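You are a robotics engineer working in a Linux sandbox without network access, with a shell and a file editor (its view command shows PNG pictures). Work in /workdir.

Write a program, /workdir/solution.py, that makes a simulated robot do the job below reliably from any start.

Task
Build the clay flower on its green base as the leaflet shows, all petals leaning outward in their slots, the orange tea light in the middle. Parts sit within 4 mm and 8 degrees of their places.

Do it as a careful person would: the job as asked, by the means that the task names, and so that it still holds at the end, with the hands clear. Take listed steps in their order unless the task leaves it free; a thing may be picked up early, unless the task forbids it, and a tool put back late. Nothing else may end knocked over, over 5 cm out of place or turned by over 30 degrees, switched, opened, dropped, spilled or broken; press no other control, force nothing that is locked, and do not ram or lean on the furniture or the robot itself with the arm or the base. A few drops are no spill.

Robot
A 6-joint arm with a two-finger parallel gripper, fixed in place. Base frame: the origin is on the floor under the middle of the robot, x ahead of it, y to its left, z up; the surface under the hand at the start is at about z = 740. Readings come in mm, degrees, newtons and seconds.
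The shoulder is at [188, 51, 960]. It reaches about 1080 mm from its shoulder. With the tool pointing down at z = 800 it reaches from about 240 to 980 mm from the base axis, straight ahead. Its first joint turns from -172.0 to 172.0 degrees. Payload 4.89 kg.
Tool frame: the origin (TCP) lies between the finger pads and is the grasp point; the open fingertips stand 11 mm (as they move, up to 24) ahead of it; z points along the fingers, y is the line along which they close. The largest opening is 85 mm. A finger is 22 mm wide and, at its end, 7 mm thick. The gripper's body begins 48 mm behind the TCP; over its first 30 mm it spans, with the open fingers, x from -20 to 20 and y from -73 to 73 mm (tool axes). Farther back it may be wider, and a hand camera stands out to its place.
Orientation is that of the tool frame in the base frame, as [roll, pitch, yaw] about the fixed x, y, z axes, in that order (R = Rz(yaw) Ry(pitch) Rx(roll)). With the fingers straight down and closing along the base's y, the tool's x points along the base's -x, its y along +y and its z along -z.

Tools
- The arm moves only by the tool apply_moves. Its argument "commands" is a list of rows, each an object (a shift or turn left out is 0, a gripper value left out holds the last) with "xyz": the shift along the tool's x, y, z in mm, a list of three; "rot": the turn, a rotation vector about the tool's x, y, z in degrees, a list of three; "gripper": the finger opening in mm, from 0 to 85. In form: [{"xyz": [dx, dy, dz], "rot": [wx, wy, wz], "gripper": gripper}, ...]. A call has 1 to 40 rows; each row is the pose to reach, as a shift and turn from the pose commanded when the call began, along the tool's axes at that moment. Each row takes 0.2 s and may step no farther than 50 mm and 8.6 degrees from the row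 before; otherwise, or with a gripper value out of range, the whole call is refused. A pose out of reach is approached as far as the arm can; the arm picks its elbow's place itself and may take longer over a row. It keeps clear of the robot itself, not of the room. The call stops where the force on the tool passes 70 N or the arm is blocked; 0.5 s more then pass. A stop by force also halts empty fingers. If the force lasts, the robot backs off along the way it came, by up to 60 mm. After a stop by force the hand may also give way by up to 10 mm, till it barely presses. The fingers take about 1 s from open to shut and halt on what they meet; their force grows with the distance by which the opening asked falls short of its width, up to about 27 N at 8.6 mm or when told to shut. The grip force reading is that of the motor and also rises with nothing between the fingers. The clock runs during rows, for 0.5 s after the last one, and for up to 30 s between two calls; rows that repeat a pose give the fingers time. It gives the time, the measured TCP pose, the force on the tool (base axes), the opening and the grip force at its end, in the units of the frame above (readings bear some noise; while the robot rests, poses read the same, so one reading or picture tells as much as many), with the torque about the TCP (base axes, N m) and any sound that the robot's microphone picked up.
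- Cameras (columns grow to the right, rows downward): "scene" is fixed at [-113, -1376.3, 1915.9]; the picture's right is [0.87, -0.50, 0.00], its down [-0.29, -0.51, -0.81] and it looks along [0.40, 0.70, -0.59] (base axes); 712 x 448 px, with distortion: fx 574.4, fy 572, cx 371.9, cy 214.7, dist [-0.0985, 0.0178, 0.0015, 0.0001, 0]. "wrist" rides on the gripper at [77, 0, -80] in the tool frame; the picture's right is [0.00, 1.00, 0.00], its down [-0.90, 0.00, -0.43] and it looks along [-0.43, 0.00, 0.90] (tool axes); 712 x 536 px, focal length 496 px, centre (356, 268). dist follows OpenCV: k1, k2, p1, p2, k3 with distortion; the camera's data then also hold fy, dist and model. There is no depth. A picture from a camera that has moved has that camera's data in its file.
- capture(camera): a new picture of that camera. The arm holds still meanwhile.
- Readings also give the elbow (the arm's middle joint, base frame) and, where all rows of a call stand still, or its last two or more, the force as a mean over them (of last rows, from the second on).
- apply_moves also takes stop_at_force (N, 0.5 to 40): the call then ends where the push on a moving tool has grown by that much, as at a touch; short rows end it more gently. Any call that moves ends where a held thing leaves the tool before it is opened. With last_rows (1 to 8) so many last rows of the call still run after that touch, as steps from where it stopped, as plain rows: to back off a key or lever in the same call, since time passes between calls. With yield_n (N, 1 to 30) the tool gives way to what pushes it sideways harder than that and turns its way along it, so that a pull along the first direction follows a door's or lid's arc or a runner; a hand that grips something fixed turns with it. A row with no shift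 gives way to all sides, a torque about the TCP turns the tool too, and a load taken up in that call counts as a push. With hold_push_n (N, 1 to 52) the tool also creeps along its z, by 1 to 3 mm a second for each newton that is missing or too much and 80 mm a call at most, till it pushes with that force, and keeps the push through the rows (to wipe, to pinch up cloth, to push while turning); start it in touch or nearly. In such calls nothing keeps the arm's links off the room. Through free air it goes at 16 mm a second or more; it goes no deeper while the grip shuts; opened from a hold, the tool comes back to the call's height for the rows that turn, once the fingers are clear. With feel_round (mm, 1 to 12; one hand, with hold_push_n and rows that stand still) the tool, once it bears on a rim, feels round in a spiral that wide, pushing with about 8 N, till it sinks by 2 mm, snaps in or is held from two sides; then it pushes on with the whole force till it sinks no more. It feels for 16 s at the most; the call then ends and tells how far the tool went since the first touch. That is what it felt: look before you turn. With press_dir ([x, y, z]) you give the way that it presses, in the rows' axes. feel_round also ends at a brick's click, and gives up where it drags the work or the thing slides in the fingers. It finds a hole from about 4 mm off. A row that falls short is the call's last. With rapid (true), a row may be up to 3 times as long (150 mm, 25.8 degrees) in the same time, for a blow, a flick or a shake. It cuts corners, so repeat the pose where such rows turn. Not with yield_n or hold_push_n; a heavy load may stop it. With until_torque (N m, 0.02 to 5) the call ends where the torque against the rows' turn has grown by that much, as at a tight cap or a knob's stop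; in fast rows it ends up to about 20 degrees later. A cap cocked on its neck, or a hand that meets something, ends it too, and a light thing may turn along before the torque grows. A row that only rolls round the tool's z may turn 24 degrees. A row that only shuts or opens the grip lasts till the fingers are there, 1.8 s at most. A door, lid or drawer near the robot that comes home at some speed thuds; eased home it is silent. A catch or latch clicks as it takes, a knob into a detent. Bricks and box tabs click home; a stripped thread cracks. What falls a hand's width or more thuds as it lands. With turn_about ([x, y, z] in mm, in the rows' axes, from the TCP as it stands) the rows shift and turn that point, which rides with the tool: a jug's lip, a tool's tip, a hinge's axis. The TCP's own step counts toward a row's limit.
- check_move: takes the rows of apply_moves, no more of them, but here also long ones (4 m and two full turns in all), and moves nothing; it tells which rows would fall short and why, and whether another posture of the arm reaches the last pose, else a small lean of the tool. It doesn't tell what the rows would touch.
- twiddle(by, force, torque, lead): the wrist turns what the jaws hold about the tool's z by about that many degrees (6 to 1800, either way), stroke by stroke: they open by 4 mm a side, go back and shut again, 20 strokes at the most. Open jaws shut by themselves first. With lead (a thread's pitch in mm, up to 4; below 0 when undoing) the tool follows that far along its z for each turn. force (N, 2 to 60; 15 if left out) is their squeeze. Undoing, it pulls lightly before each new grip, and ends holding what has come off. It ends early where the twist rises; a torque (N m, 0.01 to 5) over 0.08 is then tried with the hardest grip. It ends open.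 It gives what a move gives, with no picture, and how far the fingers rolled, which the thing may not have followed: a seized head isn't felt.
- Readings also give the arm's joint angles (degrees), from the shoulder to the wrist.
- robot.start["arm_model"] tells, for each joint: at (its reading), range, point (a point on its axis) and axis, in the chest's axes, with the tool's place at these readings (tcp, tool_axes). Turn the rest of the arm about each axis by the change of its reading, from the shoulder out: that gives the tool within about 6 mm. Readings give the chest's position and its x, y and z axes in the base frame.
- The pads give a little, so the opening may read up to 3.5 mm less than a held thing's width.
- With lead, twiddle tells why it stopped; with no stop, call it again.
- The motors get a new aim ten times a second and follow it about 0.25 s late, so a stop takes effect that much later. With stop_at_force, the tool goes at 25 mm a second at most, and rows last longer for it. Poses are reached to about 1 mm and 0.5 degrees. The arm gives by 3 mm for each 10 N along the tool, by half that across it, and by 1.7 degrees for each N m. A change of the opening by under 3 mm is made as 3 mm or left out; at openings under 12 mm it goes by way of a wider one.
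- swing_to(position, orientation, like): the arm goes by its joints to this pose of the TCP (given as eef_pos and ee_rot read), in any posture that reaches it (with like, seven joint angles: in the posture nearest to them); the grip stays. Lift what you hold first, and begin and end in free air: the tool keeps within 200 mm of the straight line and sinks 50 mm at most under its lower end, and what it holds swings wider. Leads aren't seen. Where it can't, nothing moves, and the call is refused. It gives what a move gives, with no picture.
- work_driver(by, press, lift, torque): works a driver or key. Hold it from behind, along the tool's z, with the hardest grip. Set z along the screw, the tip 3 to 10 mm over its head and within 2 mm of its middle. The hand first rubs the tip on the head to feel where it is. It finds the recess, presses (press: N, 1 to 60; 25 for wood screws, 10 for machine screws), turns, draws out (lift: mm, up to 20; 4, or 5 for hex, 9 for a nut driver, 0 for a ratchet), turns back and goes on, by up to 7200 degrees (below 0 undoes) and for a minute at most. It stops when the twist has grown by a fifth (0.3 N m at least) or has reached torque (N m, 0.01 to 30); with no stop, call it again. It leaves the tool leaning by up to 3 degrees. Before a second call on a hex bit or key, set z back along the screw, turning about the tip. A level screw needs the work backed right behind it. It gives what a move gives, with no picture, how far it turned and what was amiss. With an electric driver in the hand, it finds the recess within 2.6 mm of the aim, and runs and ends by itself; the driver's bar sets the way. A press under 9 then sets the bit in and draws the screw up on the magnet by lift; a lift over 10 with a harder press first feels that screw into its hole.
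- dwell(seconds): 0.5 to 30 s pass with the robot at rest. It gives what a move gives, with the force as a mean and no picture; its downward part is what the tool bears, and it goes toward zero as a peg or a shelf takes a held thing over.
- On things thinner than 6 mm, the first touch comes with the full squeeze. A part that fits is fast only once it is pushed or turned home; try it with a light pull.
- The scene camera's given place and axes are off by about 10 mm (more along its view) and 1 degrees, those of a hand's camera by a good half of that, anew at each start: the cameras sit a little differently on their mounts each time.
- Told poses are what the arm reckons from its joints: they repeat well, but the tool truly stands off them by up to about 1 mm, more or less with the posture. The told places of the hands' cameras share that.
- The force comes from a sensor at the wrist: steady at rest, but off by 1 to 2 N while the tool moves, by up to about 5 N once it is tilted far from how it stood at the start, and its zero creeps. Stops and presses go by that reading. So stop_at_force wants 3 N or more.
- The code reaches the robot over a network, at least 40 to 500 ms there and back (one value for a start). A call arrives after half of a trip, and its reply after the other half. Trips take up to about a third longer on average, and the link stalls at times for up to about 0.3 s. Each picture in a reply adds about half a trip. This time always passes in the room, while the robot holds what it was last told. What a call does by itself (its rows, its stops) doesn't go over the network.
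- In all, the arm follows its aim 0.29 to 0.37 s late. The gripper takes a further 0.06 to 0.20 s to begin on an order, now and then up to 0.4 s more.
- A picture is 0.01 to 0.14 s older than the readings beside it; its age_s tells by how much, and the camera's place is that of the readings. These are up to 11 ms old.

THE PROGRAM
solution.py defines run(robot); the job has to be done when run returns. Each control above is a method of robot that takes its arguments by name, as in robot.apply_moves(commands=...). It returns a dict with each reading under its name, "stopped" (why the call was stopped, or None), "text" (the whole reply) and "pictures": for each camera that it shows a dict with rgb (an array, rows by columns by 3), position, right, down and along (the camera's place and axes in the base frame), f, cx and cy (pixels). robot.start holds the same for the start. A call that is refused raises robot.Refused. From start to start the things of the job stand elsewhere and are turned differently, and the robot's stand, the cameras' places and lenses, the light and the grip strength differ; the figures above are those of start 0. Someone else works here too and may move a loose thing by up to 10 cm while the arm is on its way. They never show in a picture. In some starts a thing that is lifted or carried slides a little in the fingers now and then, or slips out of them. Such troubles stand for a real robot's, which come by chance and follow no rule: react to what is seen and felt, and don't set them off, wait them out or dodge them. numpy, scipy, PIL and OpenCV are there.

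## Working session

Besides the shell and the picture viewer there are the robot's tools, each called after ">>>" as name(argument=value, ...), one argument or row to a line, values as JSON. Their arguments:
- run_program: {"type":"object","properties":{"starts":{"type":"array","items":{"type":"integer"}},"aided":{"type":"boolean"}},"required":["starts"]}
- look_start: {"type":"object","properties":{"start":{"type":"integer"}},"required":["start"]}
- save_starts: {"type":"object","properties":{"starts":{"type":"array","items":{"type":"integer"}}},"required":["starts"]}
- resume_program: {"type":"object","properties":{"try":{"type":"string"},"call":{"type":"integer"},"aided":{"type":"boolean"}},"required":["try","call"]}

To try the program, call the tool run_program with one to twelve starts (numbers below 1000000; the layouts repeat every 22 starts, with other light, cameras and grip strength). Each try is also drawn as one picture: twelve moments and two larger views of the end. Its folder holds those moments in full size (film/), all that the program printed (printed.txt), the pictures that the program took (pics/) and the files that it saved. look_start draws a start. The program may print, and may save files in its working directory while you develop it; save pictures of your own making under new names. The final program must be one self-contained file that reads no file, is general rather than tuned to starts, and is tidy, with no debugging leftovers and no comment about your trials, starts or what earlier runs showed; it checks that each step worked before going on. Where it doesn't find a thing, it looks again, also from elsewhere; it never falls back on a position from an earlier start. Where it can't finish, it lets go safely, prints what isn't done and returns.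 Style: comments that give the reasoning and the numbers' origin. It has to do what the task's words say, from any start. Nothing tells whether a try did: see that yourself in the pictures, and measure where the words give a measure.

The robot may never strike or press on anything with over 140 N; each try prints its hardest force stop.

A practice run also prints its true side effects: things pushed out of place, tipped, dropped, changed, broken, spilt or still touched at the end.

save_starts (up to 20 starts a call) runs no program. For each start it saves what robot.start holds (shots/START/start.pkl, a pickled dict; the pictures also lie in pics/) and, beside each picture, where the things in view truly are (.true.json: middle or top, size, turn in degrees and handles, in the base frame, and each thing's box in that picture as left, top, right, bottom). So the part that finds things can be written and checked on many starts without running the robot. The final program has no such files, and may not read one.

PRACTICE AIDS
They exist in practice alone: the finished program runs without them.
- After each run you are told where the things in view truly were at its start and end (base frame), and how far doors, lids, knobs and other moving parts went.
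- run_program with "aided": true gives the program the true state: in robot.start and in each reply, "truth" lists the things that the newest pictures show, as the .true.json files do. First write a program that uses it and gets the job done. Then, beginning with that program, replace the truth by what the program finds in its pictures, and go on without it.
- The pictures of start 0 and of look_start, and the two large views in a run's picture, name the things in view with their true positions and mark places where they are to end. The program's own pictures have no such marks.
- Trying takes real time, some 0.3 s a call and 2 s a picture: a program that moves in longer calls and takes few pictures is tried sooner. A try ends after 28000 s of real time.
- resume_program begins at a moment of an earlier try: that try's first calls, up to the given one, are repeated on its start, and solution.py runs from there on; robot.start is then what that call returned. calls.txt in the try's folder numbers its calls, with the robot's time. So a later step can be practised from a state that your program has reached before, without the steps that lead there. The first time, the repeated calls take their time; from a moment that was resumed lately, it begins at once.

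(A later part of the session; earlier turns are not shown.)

```bash
cd /workdir && wc -l src/*.py dev/*.py && cat src/a_head.py src/b_arm.py src/c_shapes.py
```

```text
    91 src/a_head.py
    74 src/b_arm.py
   167 src/c_shapes.py
   372 src/d_sight.py
   196 src/e_world.py
   118 src/f_space.py
   142 src/g_plan.py
    81 src/h_hand.py
   117 src/i_scout.py
   153 src/j_job.py
    67 dev/calib_tex.py
    22 dev/col.py
    73 dev/common.py
    18 dev/e1.py
    15 dev/e2.py
    33 dev/e3.py
    47 dev/e4.py
    84 dev/e5.py
    16 dev/e6.py
    25 dev/e7.py
   113 dev/fitpetal.py
    20 dev/geo.py
    77 dev/lib0.py
     6 dev/main.py
    27 dev/note.py
    24 dev/orth.py
     6 dev/p0.py
    14 dev/p1.py
    20 dev/p2.py
    49 dev/rounds.py
    15 dev/rp.py
     6 dev/t1.py
    21 dev/t2.py
    35 dev/t3.py
    25 dev/t4.py
     6 dev/t5.py
    17 dev/t6.py
     7 dev/t7.py
    11 dev/t8.py
     7 dev/t9.py
    24 dev/trace.py
  2441 total
"""Builds the clay flower in the leaflet's order: ring, candle seat, tea light, small petals,
large petals.

Things are found by fitting their outlines to the wrist camera's pictures. Lengths are in mm,
angles in degrees, and a pose is a 4 x 4 matrix in the robot's base frame.
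"""
import collections
import copy
import functools
import itertools

import cv2
import numpy as np
from scipy.ndimage import map_coordinates
from scipy.spatial import ConvexHull
from scipy.spatial.transform import Rotation

TABLE = 740.0  # height of the table top, from the robot's description
UP = np.array([0.0, 0.0, 1.0])


# ---------------------------------------------------------------- poses

def pose(rotation=None, position=(0, 0, 0)):
    result = np.eye(4)
    if rotation is not None:
        result[:3, :3] = rotation
    result[:3, 3] = position
    return result


def shift(x=0.0, y=0.0, z=0.0):
    return pose(None, (x, y, z))


def turn(axis, degrees):
    """A turn about "x", "y" or "z"."""
    c, s = np.cos(np.radians(degrees)), np.sin(np.radians(degrees))
    i, j = {"x": (1, 2), "y": (2, 0), "z": (0, 1)}[axis]
    result = np.eye(4)
    result[i, i], result[i, j], result[j, i], result[j, j] = c, -s, s, c
    return result


def invert(frame):
    return pose(frame[:3, :3].T, -frame[:3, :3].T @ frame[:3, 3])


def place(frame, points):
    return np.asarray(points) @ frame[:3, :3].T + frame[:3, 3]


def to_step(frame):
    """A pose as six numbers: its shift and its rotation vector."""
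    return np.r_[frame[:3, 3], np.degrees(cv2.Rodrigues(frame[:3, :3])[0].ravel())]


def from_step(step):
    return pose(cv2.Rodrigues(np.radians(step[3:]))[0], step[:3])


def apart(a, b):
    """The distance and the angle between two poses."""
    step = to_step(invert(a) @ b)
    return np.linalg.norm(step[:3]), np.linalg.norm(step[3:])


def between(a, b, share):
    return a @ from_step(to_step(invert(a) @ b) * share)


def unit(vector):
    return vector / np.linalg.norm(vector, axis=-1, keepdims=True)


def bearing(vector):
    return np.degrees(np.arctan2(vector[1], vector[0]))


def heading(degrees):
    return turn("z", degrees)[:3, 0]


def wrap(angle, period=360.0):
    return (angle + period / 2) % period - period / 2


def angle_between(a, b):
    return np.degrees(np.arccos(np.clip(unit(a) @ unit(b), -1, 1)))


# ---------------------------------------------------------------- the arm

# Link sizes and joint ranges as in robot.start["arm_model"]; its third joint is fixed, and is
# left out here.
SHOULDER = np.array([60.0, 0.0, 960.0])
UPPER_ARM, FOREARM, WRIST_ASIDE, WRIST_AHEAD, HAND = 425.0, 392.2, 134.0, 100.0, 242.0
# The elbow keeps off both ends of its range, since stretched it is slow to follow and folded it
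# brings the wrist against the robot's own body. The fifth joint keeps off its singular ends.
# The first two keep the upper arm off the robot's mast, as found with check_move.
JOINT_LOW = np.array([-92.0, -14.0, 8.0, -60.0, 20.0, -174.3])
JOINT_HIGH = np.array([115.0, 105.0, 152.0, 265.0, 160.0, 174.3])
DOWN = turn("y", 180)  # fingers down, the camera on the side of -x
CAMERA = shift(77, 0, -80) @ turn("y", -25.5) @ turn("z", 90)  # in the tool frame
WIDE = 85  # the largest opening


def arm_frames(q):
    """The frames of the elbow, the first wrist joint, the wrist's middle and the tool."""
    elbow = shift(*SHOULDER) @ turn("z", q[0]) @ turn("y", q[1]) @ shift(z=UPPER_ARM)
    first = elbow @ turn("y", q[2]) @ shift(z=FOREARM) @ turn("y", -q[3])
    middle = first @ shift(WRIST_AHEAD, WRIST_ASIDE) @ turn("x", 90 - q[4])
    return elbow, first, middle, middle @ shift(z=-HAND) @ turn("z", -q[5]) @ DOWN


def joints_for(tool, slack=0.0):
    """The joint angles for a tool pose in the posture that the arm starts in, or None."""
    wrist = tool[:3, 3] - HAND * tool[:3, 2] - SHOULDER
    radius = np.hypot(wrist[0], wrist[1])
    if radius < 2 * WRIST_ASIDE:
        return None
    swing = bearing(wrist) - np.degrees(np.arcsin(WRIST_ASIDE / radius))
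    rest = turn("z", -swing) @ tool @ DOWN
    pitch = np.arctan2(rest[0, 2], rest[2, 2])
    ahead = np.sqrt(radius ** 2 - WRIST_ASIDE ** 2) - WRIST_AHEAD * np.cos(pitch)
    above = wrist[2] + WRIST_AHEAD * np.sin(pitch)
    cosine = (ahead ** 2 + above ** 2 - UPPER_ARM ** 2 - FOREARM ** 2) / (2 * UPPER_ARM * FOREARM)
    if abs(cosine) > 1:
        return None
    bend = np.arccos(cosine)
    lean = np.arctan2(ahead, above) - np.arctan2(FOREARM * np.sin(bend),
                                                 UPPER_ARM + FOREARM * cosine)
    q = np.r_[swing, np.degrees([lean, bend, lean + bend - pitch,
                                 np.arccos(np.clip(-rest[1, 2], -1, 1)),
                                 -np.arctan2(rest[1, 0], rest[1, 1])])]
    margins = np.r_[q - JOINT_LOW, JOINT_HIGH - q, q[1] - (q[0] - 110) / 3]
    return q if margins.min() >= -slack else None


def tool_pose(position, azimuth, tilt=0.0):
    """Fingers down, then swung by tilt toward the azimuth, with the camera behind them."""
    return shift(*position) @ turn("z", azimuth) @ turn("y", -tilt) @ DOWN


def view_pose(target, distance, azimuth, slant):
    """The tool pose from which the camera sees a target, slanted from upright toward azimuth.

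    The target is put 7 degrees off the picture's middle, away from the fingers.
    """
    camera = tool_pose(target, azimuth, slant) @ turn("z", 90) @ shift(z=-distance)
    return camera @ turn("x", -7) @ invert(CAMERA)


def outward(position):
    """The azimuth from the arm's first joint to a place."""
    return bearing(np.asarray(position)[:2] - SHOULDER[:2])


def line(a, b, step=45.0, swivel=8.0):
    """Rows from pose a to pose b; a row may step 50 mm and 8.6 degrees at most."""
    distance, angle = apart(a, b)
    count = max(1, int(np.ceil(max(distance / step, angle / swivel))))
    return [between(a, b, k / count) for k in range(1, count + 1)]




# ---------------------------------------------------------------- shapes
# All sizes of things were measured in close pictures from the wrist camera. A thing's frame
# has its origin in the middle of its underside, as it sits in the finished flower.

def block(xs, ys, zs):
    return np.array(list(itertools.product(xs, ys, zs)), float)


def disc(*levels, lobes=0.0):
    """A round body from (radius, height) pairs, with five lobes if asked, one of them at +y."""
    angle = np.radians(np.arange(0, 360, 6))
    way = np.c_[-np.sin(angle), np.cos(angle), 0 * angle]
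    return np.vstack([way * (radius + lobes * np.cos(5 * angle))[:, None] + height * UP
                      for radius, height in levels])


def skin(pieces, spacing):
    """Points all over the faces of convex pieces."""
    points = []
    for piece in pieces:
        for a, b, c in piece[ConvexHull(piece, qhull_options="QJ").simplices]:
            count = int(np.linalg.norm([a - b, b - c, c - a], axis=1).max() / spacing) + 2
            i, j = np.tril_indices(count)
            points.append(a + (np.outer(i, b - a) + np.outer(j, c - b)) / (count - 1))
    points = np.vstack(points)
    return points[np.unique(np.round(points / spacing * 1.5), axis=0, return_index=True)[1]]


def slot_frames(radius, height):
    return [turn("z", 72 * k) @ shift(0, radius, height) for k in range(5)]


def slot_edges(radius, height):
    """Points on the upper and lower edges of the slots' chamfers, and their ways outward."""
    points, ways = [], []
    for slot in slot_frames(radius, height):
        for half_x, half_y, depth in (9.85, 5.85, 0.0), (8.35, 4.35, -1.5):
            for side in -1, 1:
                edge = [(x, side * half_y, depth) for x in np.linspace(-7, 7, 7)]
                edge += [(side * half_x, y, depth) for y in np.linspace(-3, 3, 4)]
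                points.append(place(slot, edge))
                ways += [side * slot[:3, 1]] * 7 + [side * slot[:3, 0]] * 4
    return np.vstack(points), np.array(ways)


# Two opposite points of a part, how far the fingertips may reach down past them, and a toll:
# 0 for a grip that is true enough to build with, more for one that only serves to move the part.
Pinch = collections.namedtuple("Pinch", "one other bite toll")


def diameters(radius, height, bite, toll=0.0):
    return [Pinch(height * UP - radius * heading(angle), height * UP + radius * heading(angle),
                  bite, toll) for angle in range(0, 180, 15)]


class Shape:
    """A kind of thing, as a union of convex pieces."""

    def __init__(self, name, pieces, count=1, period=360, rest=np.eye(4), marks=None,
                 coloured=None, spacing=2.5):
        self.name, self.count = name, count
        self.period = period  # the least turn about z that leaves it the same; 0 if round
        self.pieces = coloured or pieces  # what shows in the thing's colour
        self.corners = np.vstack(pieces)
        self.skin = skin(pieces, spacing)
        self.middle = (self.corners.min(0) + self.corners.max(0)) / 2
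        if period < 360:
            self.middle[:2] = 0
        self.size = 2 * np.linalg.norm(self.corners - self.middle, axis=1).max()
        self.marks = marks  # edges within the outline
        self.rest = rest  # how it lies on a bare table
        self.attitudes = [rest]  # how it is looked for
        self.pinches = []  # how it can be taken

    def on_table(self, attitude, position=(0, 0), gap=0.0):
        """The pose with this attitude, the middle over position, that touches the table."""
        attitude = pose(attitude[:3, :3])
        middle, lowest = place(attitude, self.middle), place(attitude, self.corners)[:, 2].min()
        return shift(position[0] - middle[0], position[1] - middle[1],
                     TABLE + gap - lowest) @ attitude


def petal(name, blade, lying):
    """A 16 x 8 mm tab along z, and a blade that curves out toward +y.

    Each row of blade is a cut across it: y and z of its middle, its half width, how far its
    edges are cupped inward, and its thickness.
    """
    blade = np.array(blade)
    along = unit(np.gradient(blade[:, :2], axis=0))
    halves = []
    for (y, z, half, cup, thick), (out, up) in zip(blade, along):
        x = np.array([0, half / 2, half - thick / 2, half - thick / 7, half])
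        depth = thick / 2 * np.array([1, 1, 1, 0.7, 0])
        x, depth = np.r_[x, x[:-1]], np.r_[depth, -depth[:-1]]
        depth -= cup * (x / half) ** 2
        halves.append(np.c_[x, y + depth * up, z - depth * out])
    pieces = [np.vstack([block((-6.2, 6.2), (-2.2, 2.2), (0,)),
                         block((-8, 8), (-4, 4), (1.8, 17))])]
    pieces += [np.vstack(pair) * (side, 1, 1) for pair in zip(halves, halves[1:])
               for side in (-1, 1)]
    shape = Shape(name, pieces, count=5, rest=turn("x", -lying), spacing=2.0)
    # It may also lie rolled over, or with either end up on something.
    shape.attitudes = [turn("x", raised) @ turn("y", rolled) @ shape.rest
                       for raised in (0, 20, -20) for rolled in range(0, 360, 30)]
    rim = np.array([half[4] for half in halves])
    # At the outer end of the blade's widest stretch, the fingers keep clear of its neighbours.
    widest, mirror = (rim[6] + rim[7]) / 2, np.array([-1, 1, 1])
    pairs = [(widest * mirror, widest, 0.0),  # across the blade, which leaves the tab free
             ((-8, 0, 9), (8, 0, 9), 0.5), ((0, -4, 9), (0, 4, 9), 0.7),  # the tab, both ways
             ((0, 0, 0), rim[-1] * (0, 1, 1), 1.0)]  # from end to end
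    for side in 1, mirror:  # aslant, and by the faces of the blade
        pairs += [(rim[4] * mirror * side, rim[8] * side, 1.0),
                  (mirror * side * (7, 0, 1), rim[9] * side, 1.2),
                  (halves[5][1] * side, halves[5][6] * side, 1.2)]
    shape.pinches = [Pinch(np.array(a), np.array(b), 10, toll) for a, b, toll in pairs]
    return shape


BASE = Shape("base", [disc((79, 0), (80, 2), (80, 19), (78, 21), lobes=2),
                      disc((11, 21), (11, 33))], period=72, marks=slot_edges(59, 21))
RING = Shape("ring", [disc((44.5, 0), (45.5, 1), (45.5, 14), (44.5, 15)),
                      disc((17.7, 15), (17.7, 31))], period=72, marks=slot_edges(34, 15))
SEAT = Shape("candle seat", [disc((9, 0), (10, 1), (10, 10)),
                             disc((22.5, 10), (23.5, 11), (23.5, 21), (22.7, 22))], period=0)
LIGHT = Shape("tea light", [disc((19, 0), (19, 15))], period=0,
              coloured=[disc((18.4, 14.2), (18.4, 14.6))])
for round_part in SEAT, LIGHT:  # either may come to lie tipped if it slips from the fingers
    round_part.attitudes = [turn("x", tipped) for tipped in (0, 20, 40, 65)]
SEAT.attitudes += [turn("x", 90), turn("x", 180)]
# The bites keep the fingertips 1.5 mm or more over the ring's disc and the seat's rim.
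RING.pinches = diameters(17.7, 27, 10)
SEAT.pinches = diameters(23.5, 20, 9) + diameters(10, 3, 10, toll=0.5)
LIGHT.pinches = diameters(19, 14, 6) + diameters(19, 4, 8, toll=0.5)
SMALL = petal("small petal", lying=72, blade=[
    (-0.2, 16.1, 8.0, 0.4, 5.5), (0.2, 20.1, 9.0, 0.7, 5.4), (1.0, 24.6, 11.3, 1.2, 5.2),
    (2.4, 30.0, 14.8, 2.1, 4.9), (4.1, 35.7, 17.7, 2.8, 4.7), (6.3, 41.4, 18.1, 2.5, 4.4),
    (8.8, 46.8, 18.1, 2.2, 4.2), (11.7, 51.5, 18.0, 2.1, 3.9), (14.7, 55.0, 16.8, 1.9, 3.8),
    (17.4, 57.2, 14.1, 1.6, 3.6), (19.6, 58.5, 10.8, 1.0, 3.5), (21.4, 59.3, 5.0, 0.3, 3.4)])
LARGE = petal("large petal", lying=52, blade=[
    (-1.6, 14.1, 8.4, 0.4, 5.7), (0.2, 18.5, 9.2, 0.5, 5.4), (3.1, 23.1, 15.4, 1.7, 5.0),
    (7.3, 28.2, 22.9, 4.1, 4.6), (12.3, 33.4, 26.2, 5.1, 4.2), (17.5, 38.4, 26.1, 4.5, 3.7),
    (22.8, 43.3, 26.2, 3.9, 3.3), (28.0, 47.4, 25.5, 3.2, 3.0), (32.6, 50.3, 22.4, 2.2, 2.7),
    (36.4, 52.0, 18.1, 1.4, 2.5), (39.3, 52.7, 13.2, 0.8, 2.3), (41.7, 53.0, 6.2, 0.2, 2.2)])
BOARD = Shape("drying board", [block((-127.5, 127.5), (-68.5, 68.5), (0, 20))], count=2,
              period=180, spacing=3.5)
# An A3 sheet that stands on its long edge and leans back toward +y.
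LEAFLET = Shape("leaflet", [block((-210, 210), (0, 1), (0, 297))], rest=turn("x", -27), spacing=8)
PARTS = RING, SEAT, LIGHT, SMALL, LARGE  # in the leaflet's order


def fingertip(opening):
    """How far the fingertips stand ahead of the TCP; they swing on links 57 mm long."""
    return 24 - 57 + np.sqrt(57 ** 2 - (opening / 2 - 6.2) ** 2)


def finger_pieces(opening):
    """The two fingers in the tool frame: each a pad, a thicker root, a knuckle and links."""
    half, tip = opening / 2, fingertip(opening)
    finger = [block((-11, 11), (half, half + 7.5), (tip - 38, tip)),
              np.vstack([block((-8, 8), (half + 7, half + 9), (tip - 38, tip - 10)),
                         block((-8, 8), (half + 14.5,), (tip - 38, tip - 20))]),
              block((-14, 14), (half + 2, half + 31), (tip - 58, tip - 38)),
              block((-20, 20), (half / 2, 60 + half * 0.31), (-60, tip - 54))]
    return [piece * (1, side, 1) for piece in finger for side in (-1, 1)]
```

```bash
cd /workdir && cat src/d_sight.py
```

```text
# ---------------------------------------------------------------- pictures

def colours(rgb):
    """log(R/G), log(B/G) and log(G); the added 6 counts calm the grain in shadows."""
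    logs = np.log(cv2.GaussianBlur(rgb.astype(np.float32), (0, 0), 0.8) + 6)
    return logs[..., 0] - logs[..., 1], logs[..., 2] - logs[..., 1], logs[..., 1]


def sample(image, pixels, beyond=0.0):
    return map_coordinates(image, np.moveaxis(pixels, -1, 0)[::-1], order=1, cval=beyond,
                           output=np.float32)


def grown(mask, radius):
    size = 2 * int(radius) + 1
    kernel = cv2.getStructuringElement(cv2.MORPH_ELLIPSE, (size, size))
    return cv2.dilate(mask.astype(np.uint8), kernel) > 0


def solid(mask):
    """A mask without its holes, such as the drawings on a sheet of paper."""
    mask = cv2.morphologyEx(mask.view(np.uint8), cv2.MORPH_CLOSE, np.ones((5, 5)))
    contours, _ = cv2.findContours(mask, cv2.RETR_EXTERNAL, cv2.CHAIN_APPROX_SIMPLE)
    return cv2.drawContours(mask, contours, -1, 1, cv2.FILLED) > 0


def fill(mask, polygon):
    polygon = np.round(np.clip(polygon, -2e4, 2e4) * 16).astype(np.int32)
    cv2.fillConvexPoly(mask, cv2.convexHull(polygon), 1, shift=4)


def camera_pose(picture):
    return pose(np.transpose([picture[k] for k in ("right", "down", "along")]), picture["position"])


class Pinhole:
    """A camera at a pose whose axes are the picture's right, its down and the line of sight."""

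    def __init__(self, frame, focal, centre, size):
        self.frame, self.focal, self.centre, self.size = frame, focal, np.array(centre), size

    def project(self, points):
        local = (points - self.frame[:3, 3]) @ self.frame[:3, :3]
        return local[..., :2] / np.maximum(local[..., 2:], 1.0) * self.focal + self.centre

    def meet(self, pixel, height):
        """Where the ray through a pixel meets a level."""
        ray = self.frame[:3, :3] @ np.r_[(np.array(pixel) - self.centre) / self.focal, 1]
        return self.frame[:3, 3] + ray * (height - self.frame[2, 3]) / min(ray[2], -1e-3)

    def scale(self, point):
        """Pixels per mm at a point."""
        return self.focal / max((point - self.frame[:3, 3]) @ self.frame[:3, 2], 1.0)

    def cover(self, pieces, frame):
        """The pixels that convex pieces cover."""
        mask = np.zeros(self.size, np.uint8)
        for piece in pieces:
            fill(mask, self.project(place(frame, piece)))
        return mask > 0

    def outline(self, shape, frame, spacing=3.0):
        """Points of a thing that lie on its outline, and the outline's normals there."""
        pieces = [place(frame, piece) for piece in shape.pieces]
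        flats = [self.project(piece) for piece in pieces]
        low = np.clip(np.vstack(flats).min(0) - 2, 0, self.size[::-1])
        high = np.clip(np.vstack(flats).max(0) + 2, 0, self.size[::-1])
        # Drawn three times as fine, to tell the true outline from seams between the pieces.
        mask = np.zeros(((high - low)[::-1] * 3 + 1).astype(int), np.uint8)
        starts, ends = [], []
        for piece, flat in zip(pieces, flats):
            hull = cv2.convexHull(flat.astype(np.float32), returnPoints=False)[:, 0]
            fill(mask, (flat[hull] - low) * 3)
            starts.append(piece[hull])
            ends.append(piece[np.r_[hull[1:], hull[0]]])
        starts, ends = np.vstack(starts), np.vstack(ends)
        sides = self.project(ends) - self.project(starts)
        lengths = np.minimum(np.linalg.norm(sides, axis=1), 2000) + 1e-6
        reached = np.cumsum(lengths)
        marks = np.arange(0, reached[-1], spacing)
        side = np.searchsorted(reached, marks)
        share = (reached[side] - marks) / lengths[side]
        points = ends[side] + (starts - ends)[side] * share[:, None]
        normals = unit(sides[side] @ [[0, -1], [1, 0]] + 1e-9)
        outer = sample(mask, (self.project(points) + 0.6 * normals - low) * 3, beyond=1) < 0.5
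        return points[outer], normals[outer]


class Eye:
    """What is learnt about the wrist camera: its mount's error and the table's colour."""

    def __init__(self):
        self.error = np.eye(4)
        self.tints = []


class View(Pinhole):
    """A picture from the wrist camera."""

    def __init__(self, picture, tool, opening, eye):
        self.rgb, self.tool, self.opening, self.eye = picture["rgb"], tool, opening, eye
        self.told = camera_pose(picture)
        super().__init__(self.told @ eye.error, picture["f"], (picture["cx"], picture["cy"]),
                         self.rgb.shape[:2])
        self.channels = cv2.split(cv2.GaussianBlur(self.rgb.astype(np.float32), (0, 0), 0.6))
        self.masks = {}
        self.aim()

    def aim(self):
        """Applies the mount's error, as far as it is known."""
        self.frame = self.told @ self.eye.error
        self.clear = ~grown(self.cover(finger_pieces(self.opening), self.tool), 5)

    def tint(self):
        """The commonest colour, which is the table's in a view from high up."""
        return [np.median(plane[self.clear]) for plane in colours(self.rgb)[:2]]

    def mask(self, kind):
        """The pixels that have the colour of a kind of thing, or of the "table".

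        Colours are taken relative to the table's, so that shade, exposure and the camera's
        colour cast drop out. The bounds lie between the spreads measured for the kinds.
        """
        if not self.masks:
            red, blue, bright = colours(self.rgb)
            tint = np.median(self.eye.tints, axis=0).astype(np.float32)
            red, blue = red - tint[0], blue - tint[1]
            strength = np.hypot(red, blue)
            # White clay is only 0.09 bluer and 0.37 brighter than the table, whose own sheen
            # varies nearly as much, so it is compared with the table close by.
            plain = (strength < 0.075) & (bright > np.median(bright) - 0.9) & self.clear
            bluer, brighter = (plane - self.surround(plane, plain) for plane in (blue, bright))
            pale = (abs(red) < 0.13) & (blue > -0.05) & (blue < 0.45)
            deep_green = red < 0.2 * blue - 0.22
            self.masks.update({
                BASE: deep_green,
                RING: ~deep_green & (red < -0.08) & (blue < -0.06),
                SEAT: (red > 0.06) & (red < 0.2 - 0.12 * blue) & (blue < -0.4),
                LIGHT: (red > 0.35) & (blue < -0.36),
                SMALL: pale & (bluer + 0.2 * brighter > 0.07),
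                LARGE: (red > 0.2) & (blue > 0.1),
                BOARD: (red > 0.11) & (red < 0.42) & (blue < -0.1) & (blue > -0.7),
                LEAFLET: solid(pale & (cv2.blur(blue, (5, 5)) > 0.055) & (brighter > -0.7)),
                "table": (strength < 0.12) & (abs(brighter + 0.05) < 0.25)})
        return self.masks[kind]

    @staticmethod
    def surround(plane, chosen):
        """A smooth mean of the chosen pixels round each pixel."""
        weight = chosen[::8, ::8] + np.float32(1e-6)
        mean = (cv2.GaussianBlur(plane[::8, ::8] * weight, (0, 0), 7)
                / cv2.GaussianBlur(weight, (0, 0), 7))
        return cv2.resize(mean, plane.shape[::-1])

    def without(self, things):
        """The same view, blind to what these things cover."""
        view = copy.copy(self)
        view.masks, view.clear = self.masks, self.clear.copy()
        for thing in things:
            view.clear &= ~grown(self.cover(thing.shape.pieces, thing.frame), 5)
        return view

    def sees(self, points):
        return sample(self.clear.view(np.uint8), self.project(points)) > 0.5

    def edges(self, pixels, normals, reach, kind=None):
        """How far out along the normals the nearest clear edges lie, and how clear they are.

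        With a kind, an edge is where its colour ends; without, any change of colour is one.
        """
        steps = np.arange(-reach - 2, reach + 2.1, 0.5)
        beside = np.array([-1.2, 0, 1.2])[:, None, None, None] * (normals[:, None, ::-1] * (1, -1))
        spots = pixels[:, None] + normals[:, None] * steps[:, None] + beside
        if kind:
            profile = sample(self.mask(kind).view(np.uint8), spots).mean(0)
            change = profile[:, :-8] + profile[:, 2:-6] - profile[:, 6:-2] - profile[:, 8:]
            change /= 2
        else:
            profile = np.array([sample(plane, spots).mean(0) for plane in self.channels])
            change = np.linalg.norm(profile[..., 3:-5] - profile[..., 5:-3], axis=0)
            change /= 0.12 * profile.mean(axis=(0, 2))[:, None] + 4  # 1 is a plain edge
        steps = steps[4:-4]
        peak = (change[:, 1:-1] >= change[:, :-2]) & (change[:, 1:-1] >= change[:, 2:])
        worth = peak * np.sqrt(np.maximum(change[:, 1:-1], 0)) * (1.5 - abs(steps[1:-1]) / reach)
        rows, best = np.arange(len(pixels)), worth.argmax(1) + 1
        before, top, after = (change[rows, best + k] for k in (-1, 0, 1))
        bend = np.minimum(before - 2 * top + after, -1e-6)
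        return (steps[best] + np.clip((before - after) / bend / 4, -0.25, 0.25),
                np.clip(top, 0, 1) * peak[rows, best - 1])


# ---------------------------------------------------------------- fitting shapes to pictures

# How far a fit may stray from its first guess: shifts along and turns about x, y and z.
ON_TABLE = np.array([30, 30, 0.02, 0.02, 0.02, 20])
ANYHOW = np.array([30, 30, 4, 15, 15, 20])
# The reach of each round's search for edges in pixels, and whether it goes by the colour mask.
WIDELY = [(45, True), (25, True), (12, True)]
ROUGH = [(12, True), (8, True), (5, True), (3, True)]
FINE = [(2.5, False), (2, False), (2, False)]
EDGES = [(9, False), (6, False), (4, False)] + FINE


def visible_edges(shape, frame, view, with_marks):
    points, normals = view.outline(shape, frame)
    if with_marks and shape.marks:
        marks, ways = place(frame, shape.marks[0]), shape.marks[1] @ frame[:3, :3].T
        along = view.project(marks + np.cross(ways, frame[:3, 2])) - view.project(marks)
        points = np.vstack([points, marks])
        normals = np.vstack([normals, unit(along @ [[0, -1], [1, 0]] + 1e-9)])
    seen = view.sees(points)
    return points[seen], normals[seen]


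def refine(shape, frame, views, slack, rounds, axes=np.eye(3), calibrate=False):
    """Moves a thing till its edges lie on those in the views (Gauss-Newton, robust weights).

    slack is given in axes. With calibrate, the error of the camera's mount is fitted too.
    """
    pivot = pose(axes, place(frame, shape.middle))
    first, moved = invert(pivot) @ frame, np.zeros(12)
    eye = views[0].eye
    mount = eye.error
    # The mount is said to be off by some 5 mm (more along the view) and half a degree.
    slack = np.r_[slack, (5, 5, 15, 0.7, 0.7, 0.7) if calibrate else np.full(6, 1e-6)]
    for reach, by_colour in rounds:
        slopes, gaps, weights = [np.zeros((0, 12))], [[]], [[]]
        for view in views:
            points, normals = visible_edges(shape, frame, view, not by_colour)
            if len(points) == 0:
                continue
            gap, clarity = view.edges(view.project(points), normals, reach,
                                      shape if by_colour else None)
            local = place(invert(view.frame), points)
            pull = np.c_[normals, -(normals * local[:, :2]).sum(1) / local[:, 2]]
            pull *= view.focal / local[:, 2:]
            push = pull @ view.frame[:3, :3].T
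            lever = np.cross(points - place(frame, shape.middle), push)
            slopes.append(np.c_[push @ axes, np.radians(lever @ axes),
                                -pull, -np.radians(np.cross(local, pull))])
            gaps.append(gap)
            weights.append(clarity)
        slopes, gaps, weights = np.vstack(slopes), np.concatenate(gaps), np.concatenate(weights)
        step = np.zeros(12)
        for width in reach, reach / 2, reach / 3, reach / 3:
            # Neighbouring edge points err alike, so each counts for a fifth.
            weight = weights / (1 + ((gaps - slopes @ step) / width) ** 2) ** 2 / 5
            step = np.linalg.solve((slopes.T * weight) @ slopes + np.diag(slack ** -2.0),
                                   (slopes.T * weight) @ gaps - moved / slack ** 2)
        moved += step
        frame = pivot @ from_step(moved[:6]) @ first
        if calibrate:
            eye.error = mount @ from_step(moved[6:])
            for view in views:
                view.aim()
    return frame


def match(shape, frame, views, by_colour=True):
    """How well a pose agrees with the views, from 0 to 1.

    It is the share of the outline that lies on edges. By colour, the thing's colour must also
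    fill the outline and not run on beyond it.
    """
    hits, filled = [], []
    for view in views:
        points, normals = visible_edges(shape, frame, view, not by_colour)
        if len(points) > 10:
            # The told place of the camera errs by about 1 mm, differently in each posture.
            pixels, play = view.project(points), min(1.5 * view.scale(points[0]), 4)
            gap, clarity = view.edges(pixels, normals, round(play) + 1)
            pull = normals.T * clarity
            pixels += np.linalg.solve(pull @ normals + np.eye(2), pull @ gap)
            gap, clarity = view.edges(pixels, normals, 3)
            hit = np.minimum(2 * clarity, 1) / (1 + (gap / 1.5) ** 2)
            if by_colour:
                hit *= 1 - sample(view.mask(shape).view(np.uint8), pixels + 3 * normals)
                filled.append(view.mask(shape)[view.cover(shape.pieces, frame) & view.clear])
            hits.append(hit)
    if not hits:
        return 0.0
    return np.concatenate(hits).mean() * (np.concatenate(filled).mean() ** 0.5 if filled else 1)


@functools.cache
def probes(shape):
    """For each attitude and turn: the pose, and points just within and just outside the thing."""
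    above = Pinhole(shift(z=TABLE + 1e4) @ DOWN, 1e6 / shape.size, (100, 100), (200, 200))
    poses, within, outside = [], [], []
    for attitude in shape.attitudes:
        frame = shape.on_table(attitude)
        points, normals = above.outline(shape, frame, spacing=1)
        chosen = np.linspace(0, len(points) - 1, 36).astype(int)
        ways = np.c_[normals[chosen], np.zeros(36)] @ DOWN[:3, :3] * shape.size / 25
        core = place(frame, shape.skin[np.linspace(0, len(shape.skin) - 1, 12).astype(int)])
        period = shape.period if attitude is shape.attitudes[0] else 360
        for angle in range(0, max(period, 1), 4 if shape.size > 200 else 12):
            poses.append(turn("z", angle) @ frame)
            within.append(place(turn("z", angle), np.vstack([points[chosen] - ways, core])))
            outside.append(place(turn("z", angle), points[chosen] + 1.3 * ways))
    return np.array(poses), np.array(within), np.array(outside)


def guesses(shape, views, spot, level):
    """Scored poses near a spot at which the thing's colour fills its outline and ends there.

    Each view votes on a grid of places, +1 where it shows the colour and -1 where it doesn't.
    """
    poses, within, outside = probes(shape)
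    cell = shape.size / 32
    counts = 69, 69, int((max(within[..., 2].max(), outside[..., 2].max()) - TABLE) / cell) + 2
    corner = np.array([spot[0] - 34 * cell, spot[1] - 34 * cell, TABLE + level])
    grid = np.moveaxis(np.indices(counts), 0, -1) * cell + corner
    votes = sum(sample(np.int8(view.clear) * (2 * np.int8(view.mask(shape)) - 1),
                       view.project(grid)) for view in views).ravel() / len(views)
    strides = np.array([counts[1] * counts[2], counts[2], 1])
    shifts = block(range(-12, 13, 2), range(-12, 13, 2), (0,))
    offsets = ((shifts + (34, 34, 0)) @ strides).astype(int)
    scores = 0
    for points, sign in (within, 0.5), (outside, -0.5):
        cells = np.round((points - TABLE * UP) / cell).astype(int) @ strides
        scores += sign * np.array([votes[row + offsets[:, None]].mean(1) for row in cells])
    return [(row.max(), shift(*spot[:2], level) @ shift(*shifts[row.argmax()] * cell) @ frame)
            for row, frame in zip(scores, poses)]


def turned_to_slots(shape, frame, views):
    """Turns a round thing till its slots lie on the sharpest changes of brightness."""
    slopes = [np.hypot(*np.gradient(view.channels[1])) * view.clear for view in views]
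    return max((frame @ turn("z", angle) for angle in np.arange(-36, 36, 1.0)),
               key=lambda turned: sum(
                   np.sqrt(sample(slope, view.project(place(turned, shape.marks[0])))).sum()
                   for slope, view in zip(slopes, views)))


def settle(shape, frame, views):
    """Fits a loose thing from a guess; gives the match and the pose.

    Most things lie plainly on the table, so any other pose has to match clearly better.
    """
    fits = []
    if len(shape.attitudes) > 1:
        frame = refine(shape, frame, views, ANYHOW, ROUGH + FINE)
        afloat = abs(place(frame, shape.corners)[:, 2].min() - TABLE) > 4
        fits.append((match(shape, frame, views) - 0.04 - 0.05 * afloat, frame))
    if angle_between(frame[2, :3], shape.rest[2, :3]) < 15:
        level = turn("z", bearing(frame[:3, 0])) @ shape.rest
        frame = shape.on_table(level, place(frame, shape.middle))
        frame = refine(shape, frame, views, ON_TABLE, ROUGH)
        if shape.marks:
            frame = turned_to_slots(shape, frame, views)
        frame = refine(shape, frame, views, ON_TABLE, FINE)
        fits.append((match(shape, frame, views), frame))
    return max(fits, key=lambda fit: fit[0])


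def locate(shape, views, spot):
    """Fits a thing of unknown pose near a spot; gives the match and the pose."""
    scored = guesses(shape, views, spot, 0)
    plain = [guess for guess in scored if np.allclose(guess[1][2, :3], shape.rest[2, :3])]
    tried = [max(plain, key=lambda guess: guess[0])[1]]
    if len(shape.attitudes) > 1:
        scored += guesses(shape, views, spot, 20)  # on top of a board or of the base
        scored.sort(key=lambda guess: -guess[0])
        for score, frame in scored[:150]:
            unlike = [apart(frame, other)[1] if shape.period
                      else angle_between(frame[:3, 2], other[:3, 2]) for other in tried]
            if len(tried) < 6 and score > 0.3 and min(unlike) > 25:
                tried.append(frame)
    return max((settle(shape, frame, views) for frame in tried), key=lambda fit: fit[0])
```

```bash
cd /workdir && cat src/e_world.py src/f_space.py
```

```text
# ---------------------------------------------------------------- what is known of the table

# A right fit matches with 0.65 to 0.9. Below that, a patch may still be a part that lies in
# shade, and is kept for a closer look.
SURE, POSSIBLE = 0.66, 0.3


class Thing:
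    def __init__(self, shape, frame, score=1.0):
        self.shape, self.frame, self.score = shape, frame, score
        self.seat = None  # once built in: its pose on the base

    @property
    def middle(self):
        return place(self.frame, self.shape.middle)

    def shown_by(self, views, share=0.6):
        """The views that show this share of a part, or a quarter as much of a large thing."""
        points = place(self.frame, self.shape.skin[::40])
        share = share if self.shape in PARTS else share / 4
        return [view for view in views if view.sees(points).mean() > share]


class World:
    def __init__(self):
        self.things = []
        self.clutter = []  # for each unknown thing, points on its top
        # Half planes a x + b y + c < 0: where the table is known to be, and where the wrist may go.
        self.tabletop = self.fence = np.zeros((0, 3))

    def every(self, shape):
        return [thing for thing in self.things if thing.shape is shape]

    def loose(self, shape):
        return [thing for thing in self.every(shape) if thing.seat is None]

    def built(self, shape):
        return [thing for thing in self.every(shape) if thing.seat is not None]

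    def move(self, thing, frame):
        """Sets a thing's pose; the base takes along what is built onto it."""
        thing.frame = frame
        if thing.shape is BASE:
            for part in self.things:
                if part.seat is not None:
                    part.frame = frame @ part.seat

    def explained(self, view, things):
        """The pixels that these things cover, as far as they are sure."""
        mask = np.zeros(view.size, bool)
        for thing in things:
            ahead = place(invert(view.frame), place(thing.frame, thing.shape.corners))[:, 2] > 0
            if thing.score > SURE and ahead.all():
                mask |= view.cover(thing.shape.pieces, thing.frame)
        return mask

    def update(self, views, kinds):
        """Fits the loose things in view anew, forgets parts that are gone, adds new ones."""
        for view in views:  # the leaflet's drawings have the parts' colours
            view.clear &= ~grown(self.explained(view, self.every(LEAFLET)), 4)
        for shape in kinds:
            for thing in self.loose(shape):
                if not thing.shown_by(views, 0.9):
                    continue
                score, frame = settle(shape, thing.frame, thing.shown_by(views))
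                if score > SURE:
                    thing.score = score
                    self.move(thing, frame)
                elif shape in PARTS:
                    self.things.remove(thing)
            self.discover(shape, views)

    def discover(self, shape, views):
        """Fits a shape to each patch of its colour that no known thing accounts for."""
        tried = []
        for spot in self.patches(shape, views):
            known = [place(thing.frame, shape.skin) for thing in self.every(shape)
                     if thing.score > SURE]
            if any(np.linalg.norm(points - spot, axis=-1).min() < 12 for points in known + tried):
                continue
            tried.append(spot)
            showing = Thing(shape, shape.on_table(shape.rest, spot)).shown_by(views)
            score, frame = locate(shape, showing, spot) if showing else (0, None)
            if score > (POSSIBLE if shape in PARTS else 0.5):
                new = Thing(shape, frame, score if shape in PARTS else 1.0)
                if not new.shown_by(views, 0.9):  # a piece of an outline fits too many things
                    new.score = min(score, 0.5)
                self.add(new)

    def patches(self, shape, views):
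        """The middles of patches of a shape's colour on the table, the fattest first."""
        width = np.ptp(shape.corners[:, 0 if shape.period == 360 else 1])
        circle = disc((shape.size * 0.7, 0))
        spots = []
        for view in views:
            mask = view.mask(shape) & view.clear & ~self.explained(view, self.every(shape))
            mask = cv2.morphologyEx(mask.view(np.uint8), cv2.MORPH_CLOSE, np.ones((3, 3)))
            depth = cv2.distanceTransform(np.pad(mask, 1), cv2.DIST_L2, 5)[1:-1, 1:-1]
            ground = view.mask("table") | view.mask(BOARD) | view.mask(BASE) | view.mask(RING)
            for _ in range(8):
                _, peak, _, pixel = cv2.minMaxLoc(depth)
                cv2.circle(depth, pixel, int(peak * 1.8) + 1, 0, -1)
                spot = view.meet(pixel, TABLE + 12)
                fatness = 2 * peak / view.scale(spot) / width
                around = sample(ground.view(np.uint8), view.project(spot + circle), beyond=0.3)
                # A petal on its side shows a sixth of its width; the arm reaches 1100 mm.
                if (0.16 < fatness < 1.5 and around.mean() > 0.35
                        and np.linalg.norm((spot - SHOULDER)[:2]) < 1130):
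                    spots.append((fatness, spot))
        return [spot for _, spot in sorted(spots, key=lambda pair: -pair[0])]

    def add(self, new):
        kin = sorted(self.every(new.shape), key=lambda old: np.linalg.norm(old.middle - new.middle))
        same = kin and np.linalg.norm(kin[0].middle - new.middle) < new.shape.size / 4
        # Parts are forgotten where they are missed; a base or board too many has been moved.
        if same or (new.shape not in PARTS and len(kin) == new.shape.count):
            if kin[0].seat is None and new.score >= kin[0].score or new.shape not in PARTS:
                kin[0].score = new.score
                self.move(kin[0], new.frame)
        else:
            self.things.append(new)
        if new.score > SURE:
            self.clutter = [points for points in self.clutter
                            if np.linalg.norm((points.mean(0) - new.middle)[:2]) > 30]

    def find_leaflet(self, views, base):
        """Of the sheets in view, the flower's own leaflet is the one near the base."""
        fits = [(0.0, None)]
        for view in views:
            paper = (view.mask(LEAFLET) & view.clear).view(np.uint8)
            _, _, boxes, middles = cv2.connectedComponentsWithStats(paper)
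            for box, middle in zip(boxes[1:], middles[1:]):
                spot = view.meet(middle, TABLE + 100)
                if box[cv2.CC_STAT_AREA] > 5000 and np.linalg.norm(spot - base) < 650:
                    fits.append(locate(LEAFLET, views, spot))
        score, frame = max(fits, key=lambda fit: fit[0])
        if score > POSSIBLE:
            self.add(Thing(LEAFLET, frame))

    def find_clutter(self, views, others):
        """Bounds other things, such as pots, by how high their outlines let them rise."""
        patches, filled = [], []
        for view in views + others:
            odd = ~view.mask("table") & ~grown(self.explained(view, self.things), 12) & view.clear
            odd = grown(~grown(~odd, 3), 8)  # without specks and lines, and joined up
            mask = np.zeros(view.size, np.uint8)
            for contour in cv2.findContours(odd.view(np.uint8), cv2.RETR_EXTERNAL,
                                            cv2.CHAIN_APPROX_SIMPLE)[0]:
                pixels = contour[:, 0]
                # What runs out of the picture is floor or wall; what is small is shadow.
                whole = pixels.min() > 0 and np.all(pixels.max(0) + 1 < view.size[::-1])
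                if whole and cv2.contourArea(contour) > 1500:
                    fill(mask, pixels)
                    patches += [[view.meet(pixel, TABLE) for pixel in pixels]] * (view in views)
            filled.append(mask | ~view.mask("table") | ~view.clear)
        for corners in patches:
            low, high = np.min(corners, axis=0), np.max(corners, axis=0)
            xs, ys = (np.arange(low[k], min(high[k], low[k] + 300), 4) for k in (0, 1))
            columns = block(xs, ys, TABLE + np.arange(5, 150, 10)).reshape(-1, 15, 3)
            solid = np.all([sample(mask, view.project(columns), beyond=1) > 0.5
                            for mask, view in zip(filled, views + others)], axis=0)
            heights = 10 * np.cumprod(solid, axis=1).sum(1)
            if heights.max() > 20:
                self.clutter.append((columns[:, 0] + np.outer(heights, UP))[heights > 0])

    def mark_out(self):
        """Fences the room, whose walls don't show well, by the things that stand in it.

        Walls stood 220 mm or more from the things of the job and from the leaflet's foot, and
        the wrist is 60 mm in radius. So it may go 140 mm beyond them.
        """
        points = np.vstack([place(thing.frame, thing.shape.corners) for thing in self.things
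                            if thing.score > SURE])
        points = points[points[:, 2] < TABLE + 40, :2]
        hull = ConvexHull(points)
        self.tabletop = hull.equations
        points = np.vstack([points[hull.vertices], disc((300, 0))[::5, :2]])
        self.fence = ConvexHull((points[:, None] + disc((140, 0))[::5, :2]).reshape(-1, 2)).equations
        for leaflet in self.every(LEAFLET):  # it stands along the back wall
            back = heading(bearing(leaflet.frame[:3, 0]) + 90)[:2]
            self.fence = np.vstack([self.fence, np.r_[back, -back @ leaflet.frame[:2, 3] - 140]])

    def seats(self, shape):
        """The poses in which the next part of a kind may sit in the flower."""
        base = self.every(BASE)[0].frame
        if shape is RING:  # keyed to the peg, with its slots between the base's
            return [base @ shift(z=21) @ turn("z", angle) for angle in range(36, 360, 72)]
        if shape in (SEAT, LIGHT):
            height = 42 if shape is SEAT else 57.5
            return [base @ shift(z=height) @ turn("z", angle) for angle in range(0, 360, 30)]
        slots = ([self.built(RING)[0].frame @ slot for slot in slot_frames(34, 0)] if shape is SMALL
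                 else [base @ slot for slot in slot_frames(59, 7)])
        return [slot for slot in slots
                if all(apart(slot, petal.frame)[0] > 15 for petal in self.built(shape))]


# ---------------------------------------------------------------- free space

class Stuck(Exception):
    """The job can't go on."""


@functools.cache
def hand_skin(opening):
    """Points on the fingers and, 6 mm larger than life, on the rest of the hand."""
    bulk = [disc((44, -72), (51, -100), (51, -190)),  # body and flange
            block((-26, 26), (-79, 79), (-106, -58)),  # linkage
            block((-60, -30), (-24, 24), (-125, -75)),  # plug
            block((30, 102), (-21, 21), (-128, -70))]  # camera
    return np.vstack([skin(finger_pieces(opening), 3), skin(bulk, 6)])


def arm_skin(q):
    """Points on the undersides of balls that hold the wrist's joints and the forearm."""
    elbow, first, middle, _ = arm_frames(q)
    centres = np.vstack([place(first, block((0, 70, 140), (WRIST_ASIDE,), (0,))),
                         place(first, block((0,), (0, 70), (0,))), middle[:3, 3],
                         np.linspace(first[:3, 3], elbow[:3, 3], 6)[1:4]])
    return (centres[:, None] + BALL).reshape(-1, 3)


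BALL = disc((68, 0), (59, -34), (34, -59))[::3]


class Space:
    """A map of heights over the table, in cells of 1 mm.

    The hand only comes to things from straight above, so a pose whose points all lie over the
    map can be reached and left without touching anything.
    """
    REACH = 1400  # the map runs this far each way from the robot

    def __init__(self, world, margin, without=None):
        self.fence = world.fence
        self.heights = np.full((2 * self.REACH, 2 * self.REACH), TABLE, np.float32)
        cv2.circle(self.heights, (self.REACH, self.REACH), 250, TABLE + 70, -1)  # the robot's stand
        for thing in world.things:
            if thing is not without:
                self.cover(place(thing.frame, thing.shape.skin),
                           margin + (8 if thing.shape is LEAFLET else 0))
        for points in world.clutter:
            self.cover(points, margin + 5)

    def cells(self, points, border=0):
        return np.clip((points[:, :2] + self.REACH + 0.5).astype(int), border,
                       2 * self.REACH - 1 - border)

    def cover(self, points, margin):
        cells = self.cells(points, margin)
        low, high = cells.min(0) - margin, cells.max(0) + margin + 1
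        patch = np.zeros(high - low, np.float32)
        np.maximum.at(patch, tuple((cells - low).T), points[:, 2])
        kernel = cv2.getStructuringElement(cv2.MORPH_ELLIPSE, (2 * margin + 1,) * 2)
        window = self.heights[low[0]:high[0], low[1]:high[1]]
        np.maximum(window, cv2.dilate(patch, kernel), out=window)

    def clearance(self, points):
        return (points[:, 2] - self.heights[tuple(self.cells(points).T)]).min()

    def joints(self, tool):
        """The joint angles for a pose that is within reach and within the fence, or None."""
        wrist = place(tool, (0, 0, -HAND))
        return joints_for(tool) if np.all(self.fence @ np.r_[wrist[:2], 1] < 0) else None

    def room(self, tool, opening, load=None):
        """How far the arm, the hand and its load (points in the tool frame) could sink."""
        q = self.joints(tool)
        if q is None:
            return -np.inf
        points = hand_skin(round(opening))
        points = points if load is None else np.vstack([points, load])
        return min(self.clearance(place(tool, points)), self.clearance(arm_skin(q)))

    def lifted(self, tool, level):
        """A pose raised to a level at least, and drawn in or out as far as the arm needs."""
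        raised = shift(z=max(0, level - tool[2, 3])) @ tool
        way = heading(outward(tool[:3, 3]))
        for pull in sorted(range(-250, 150, 5), key=abs):
            if self.joints(shift(*way * pull) @ raised) is not None:
                return shift(*way * pull) @ raised
        return raised

    def route(self, start, joints, goal, opening, load):
        """The lowest way up, across and down that passes 40 mm over everything.

        Across, the joints turn evenly, so the hand never winds through the end of their ranges.
        """
        turned = joints_for(goal, slack=2) - joints
        sweep = [arm_frames(joints + turned * share)[3]
                 for share in np.linspace(0, 1, int(abs(turned).max() / 1.5) + 2)[1:-1]]
        for level in TABLE + np.arange(40, 520, 20):
            across = [self.lifted(tool, level) for tool in [start] + sweep + [goal]]
            if all(self.room(tool, opening, load) > 40 for tool in across[::-1]):
                up, down = ([self.lifted(end, z) for z in np.arange(end[2, 3], level, 15)[1:]]
                            for end in (start, goal))
                return up + across[:1], across[1:], down[::-1] + [goal]
        raise Stuck("there is no free way for the hand")

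    def viewpoints(self, target, distance, side=0, opening=WIDE, load=None):
        """Two poses with free sight of a target, from some 40 degrees apart if it can be."""
        options = []
        for swing, slant in itertools.product(range(-150, 151, 30), range(-30, 61, 15)):
            tool = view_pose(target, distance, outward(target) + swing, slant)
            sight = place(tool, CAMERA[:3, 3]) - target
            if self.room(tool, opening, load) > 25:
                ray = target + np.linspace(0.2, 1, 40)[:, None] * sight
                hidden = self.clearance(ray) < 0
                options.append((((swing - side) / 100) ** 2 + (slant / 45) ** 2 + 9 * hidden,
                                sight, tool))
        pair = min(itertools.combinations(options, 2), default=options, key=lambda pair: (
            pair[0][0] + pair[1][0] + (max(0, 40 - angle_between(pair[0][1], pair[1][1])) / 10) ** 2))
        return [tool for _, _, tool in pair]
```

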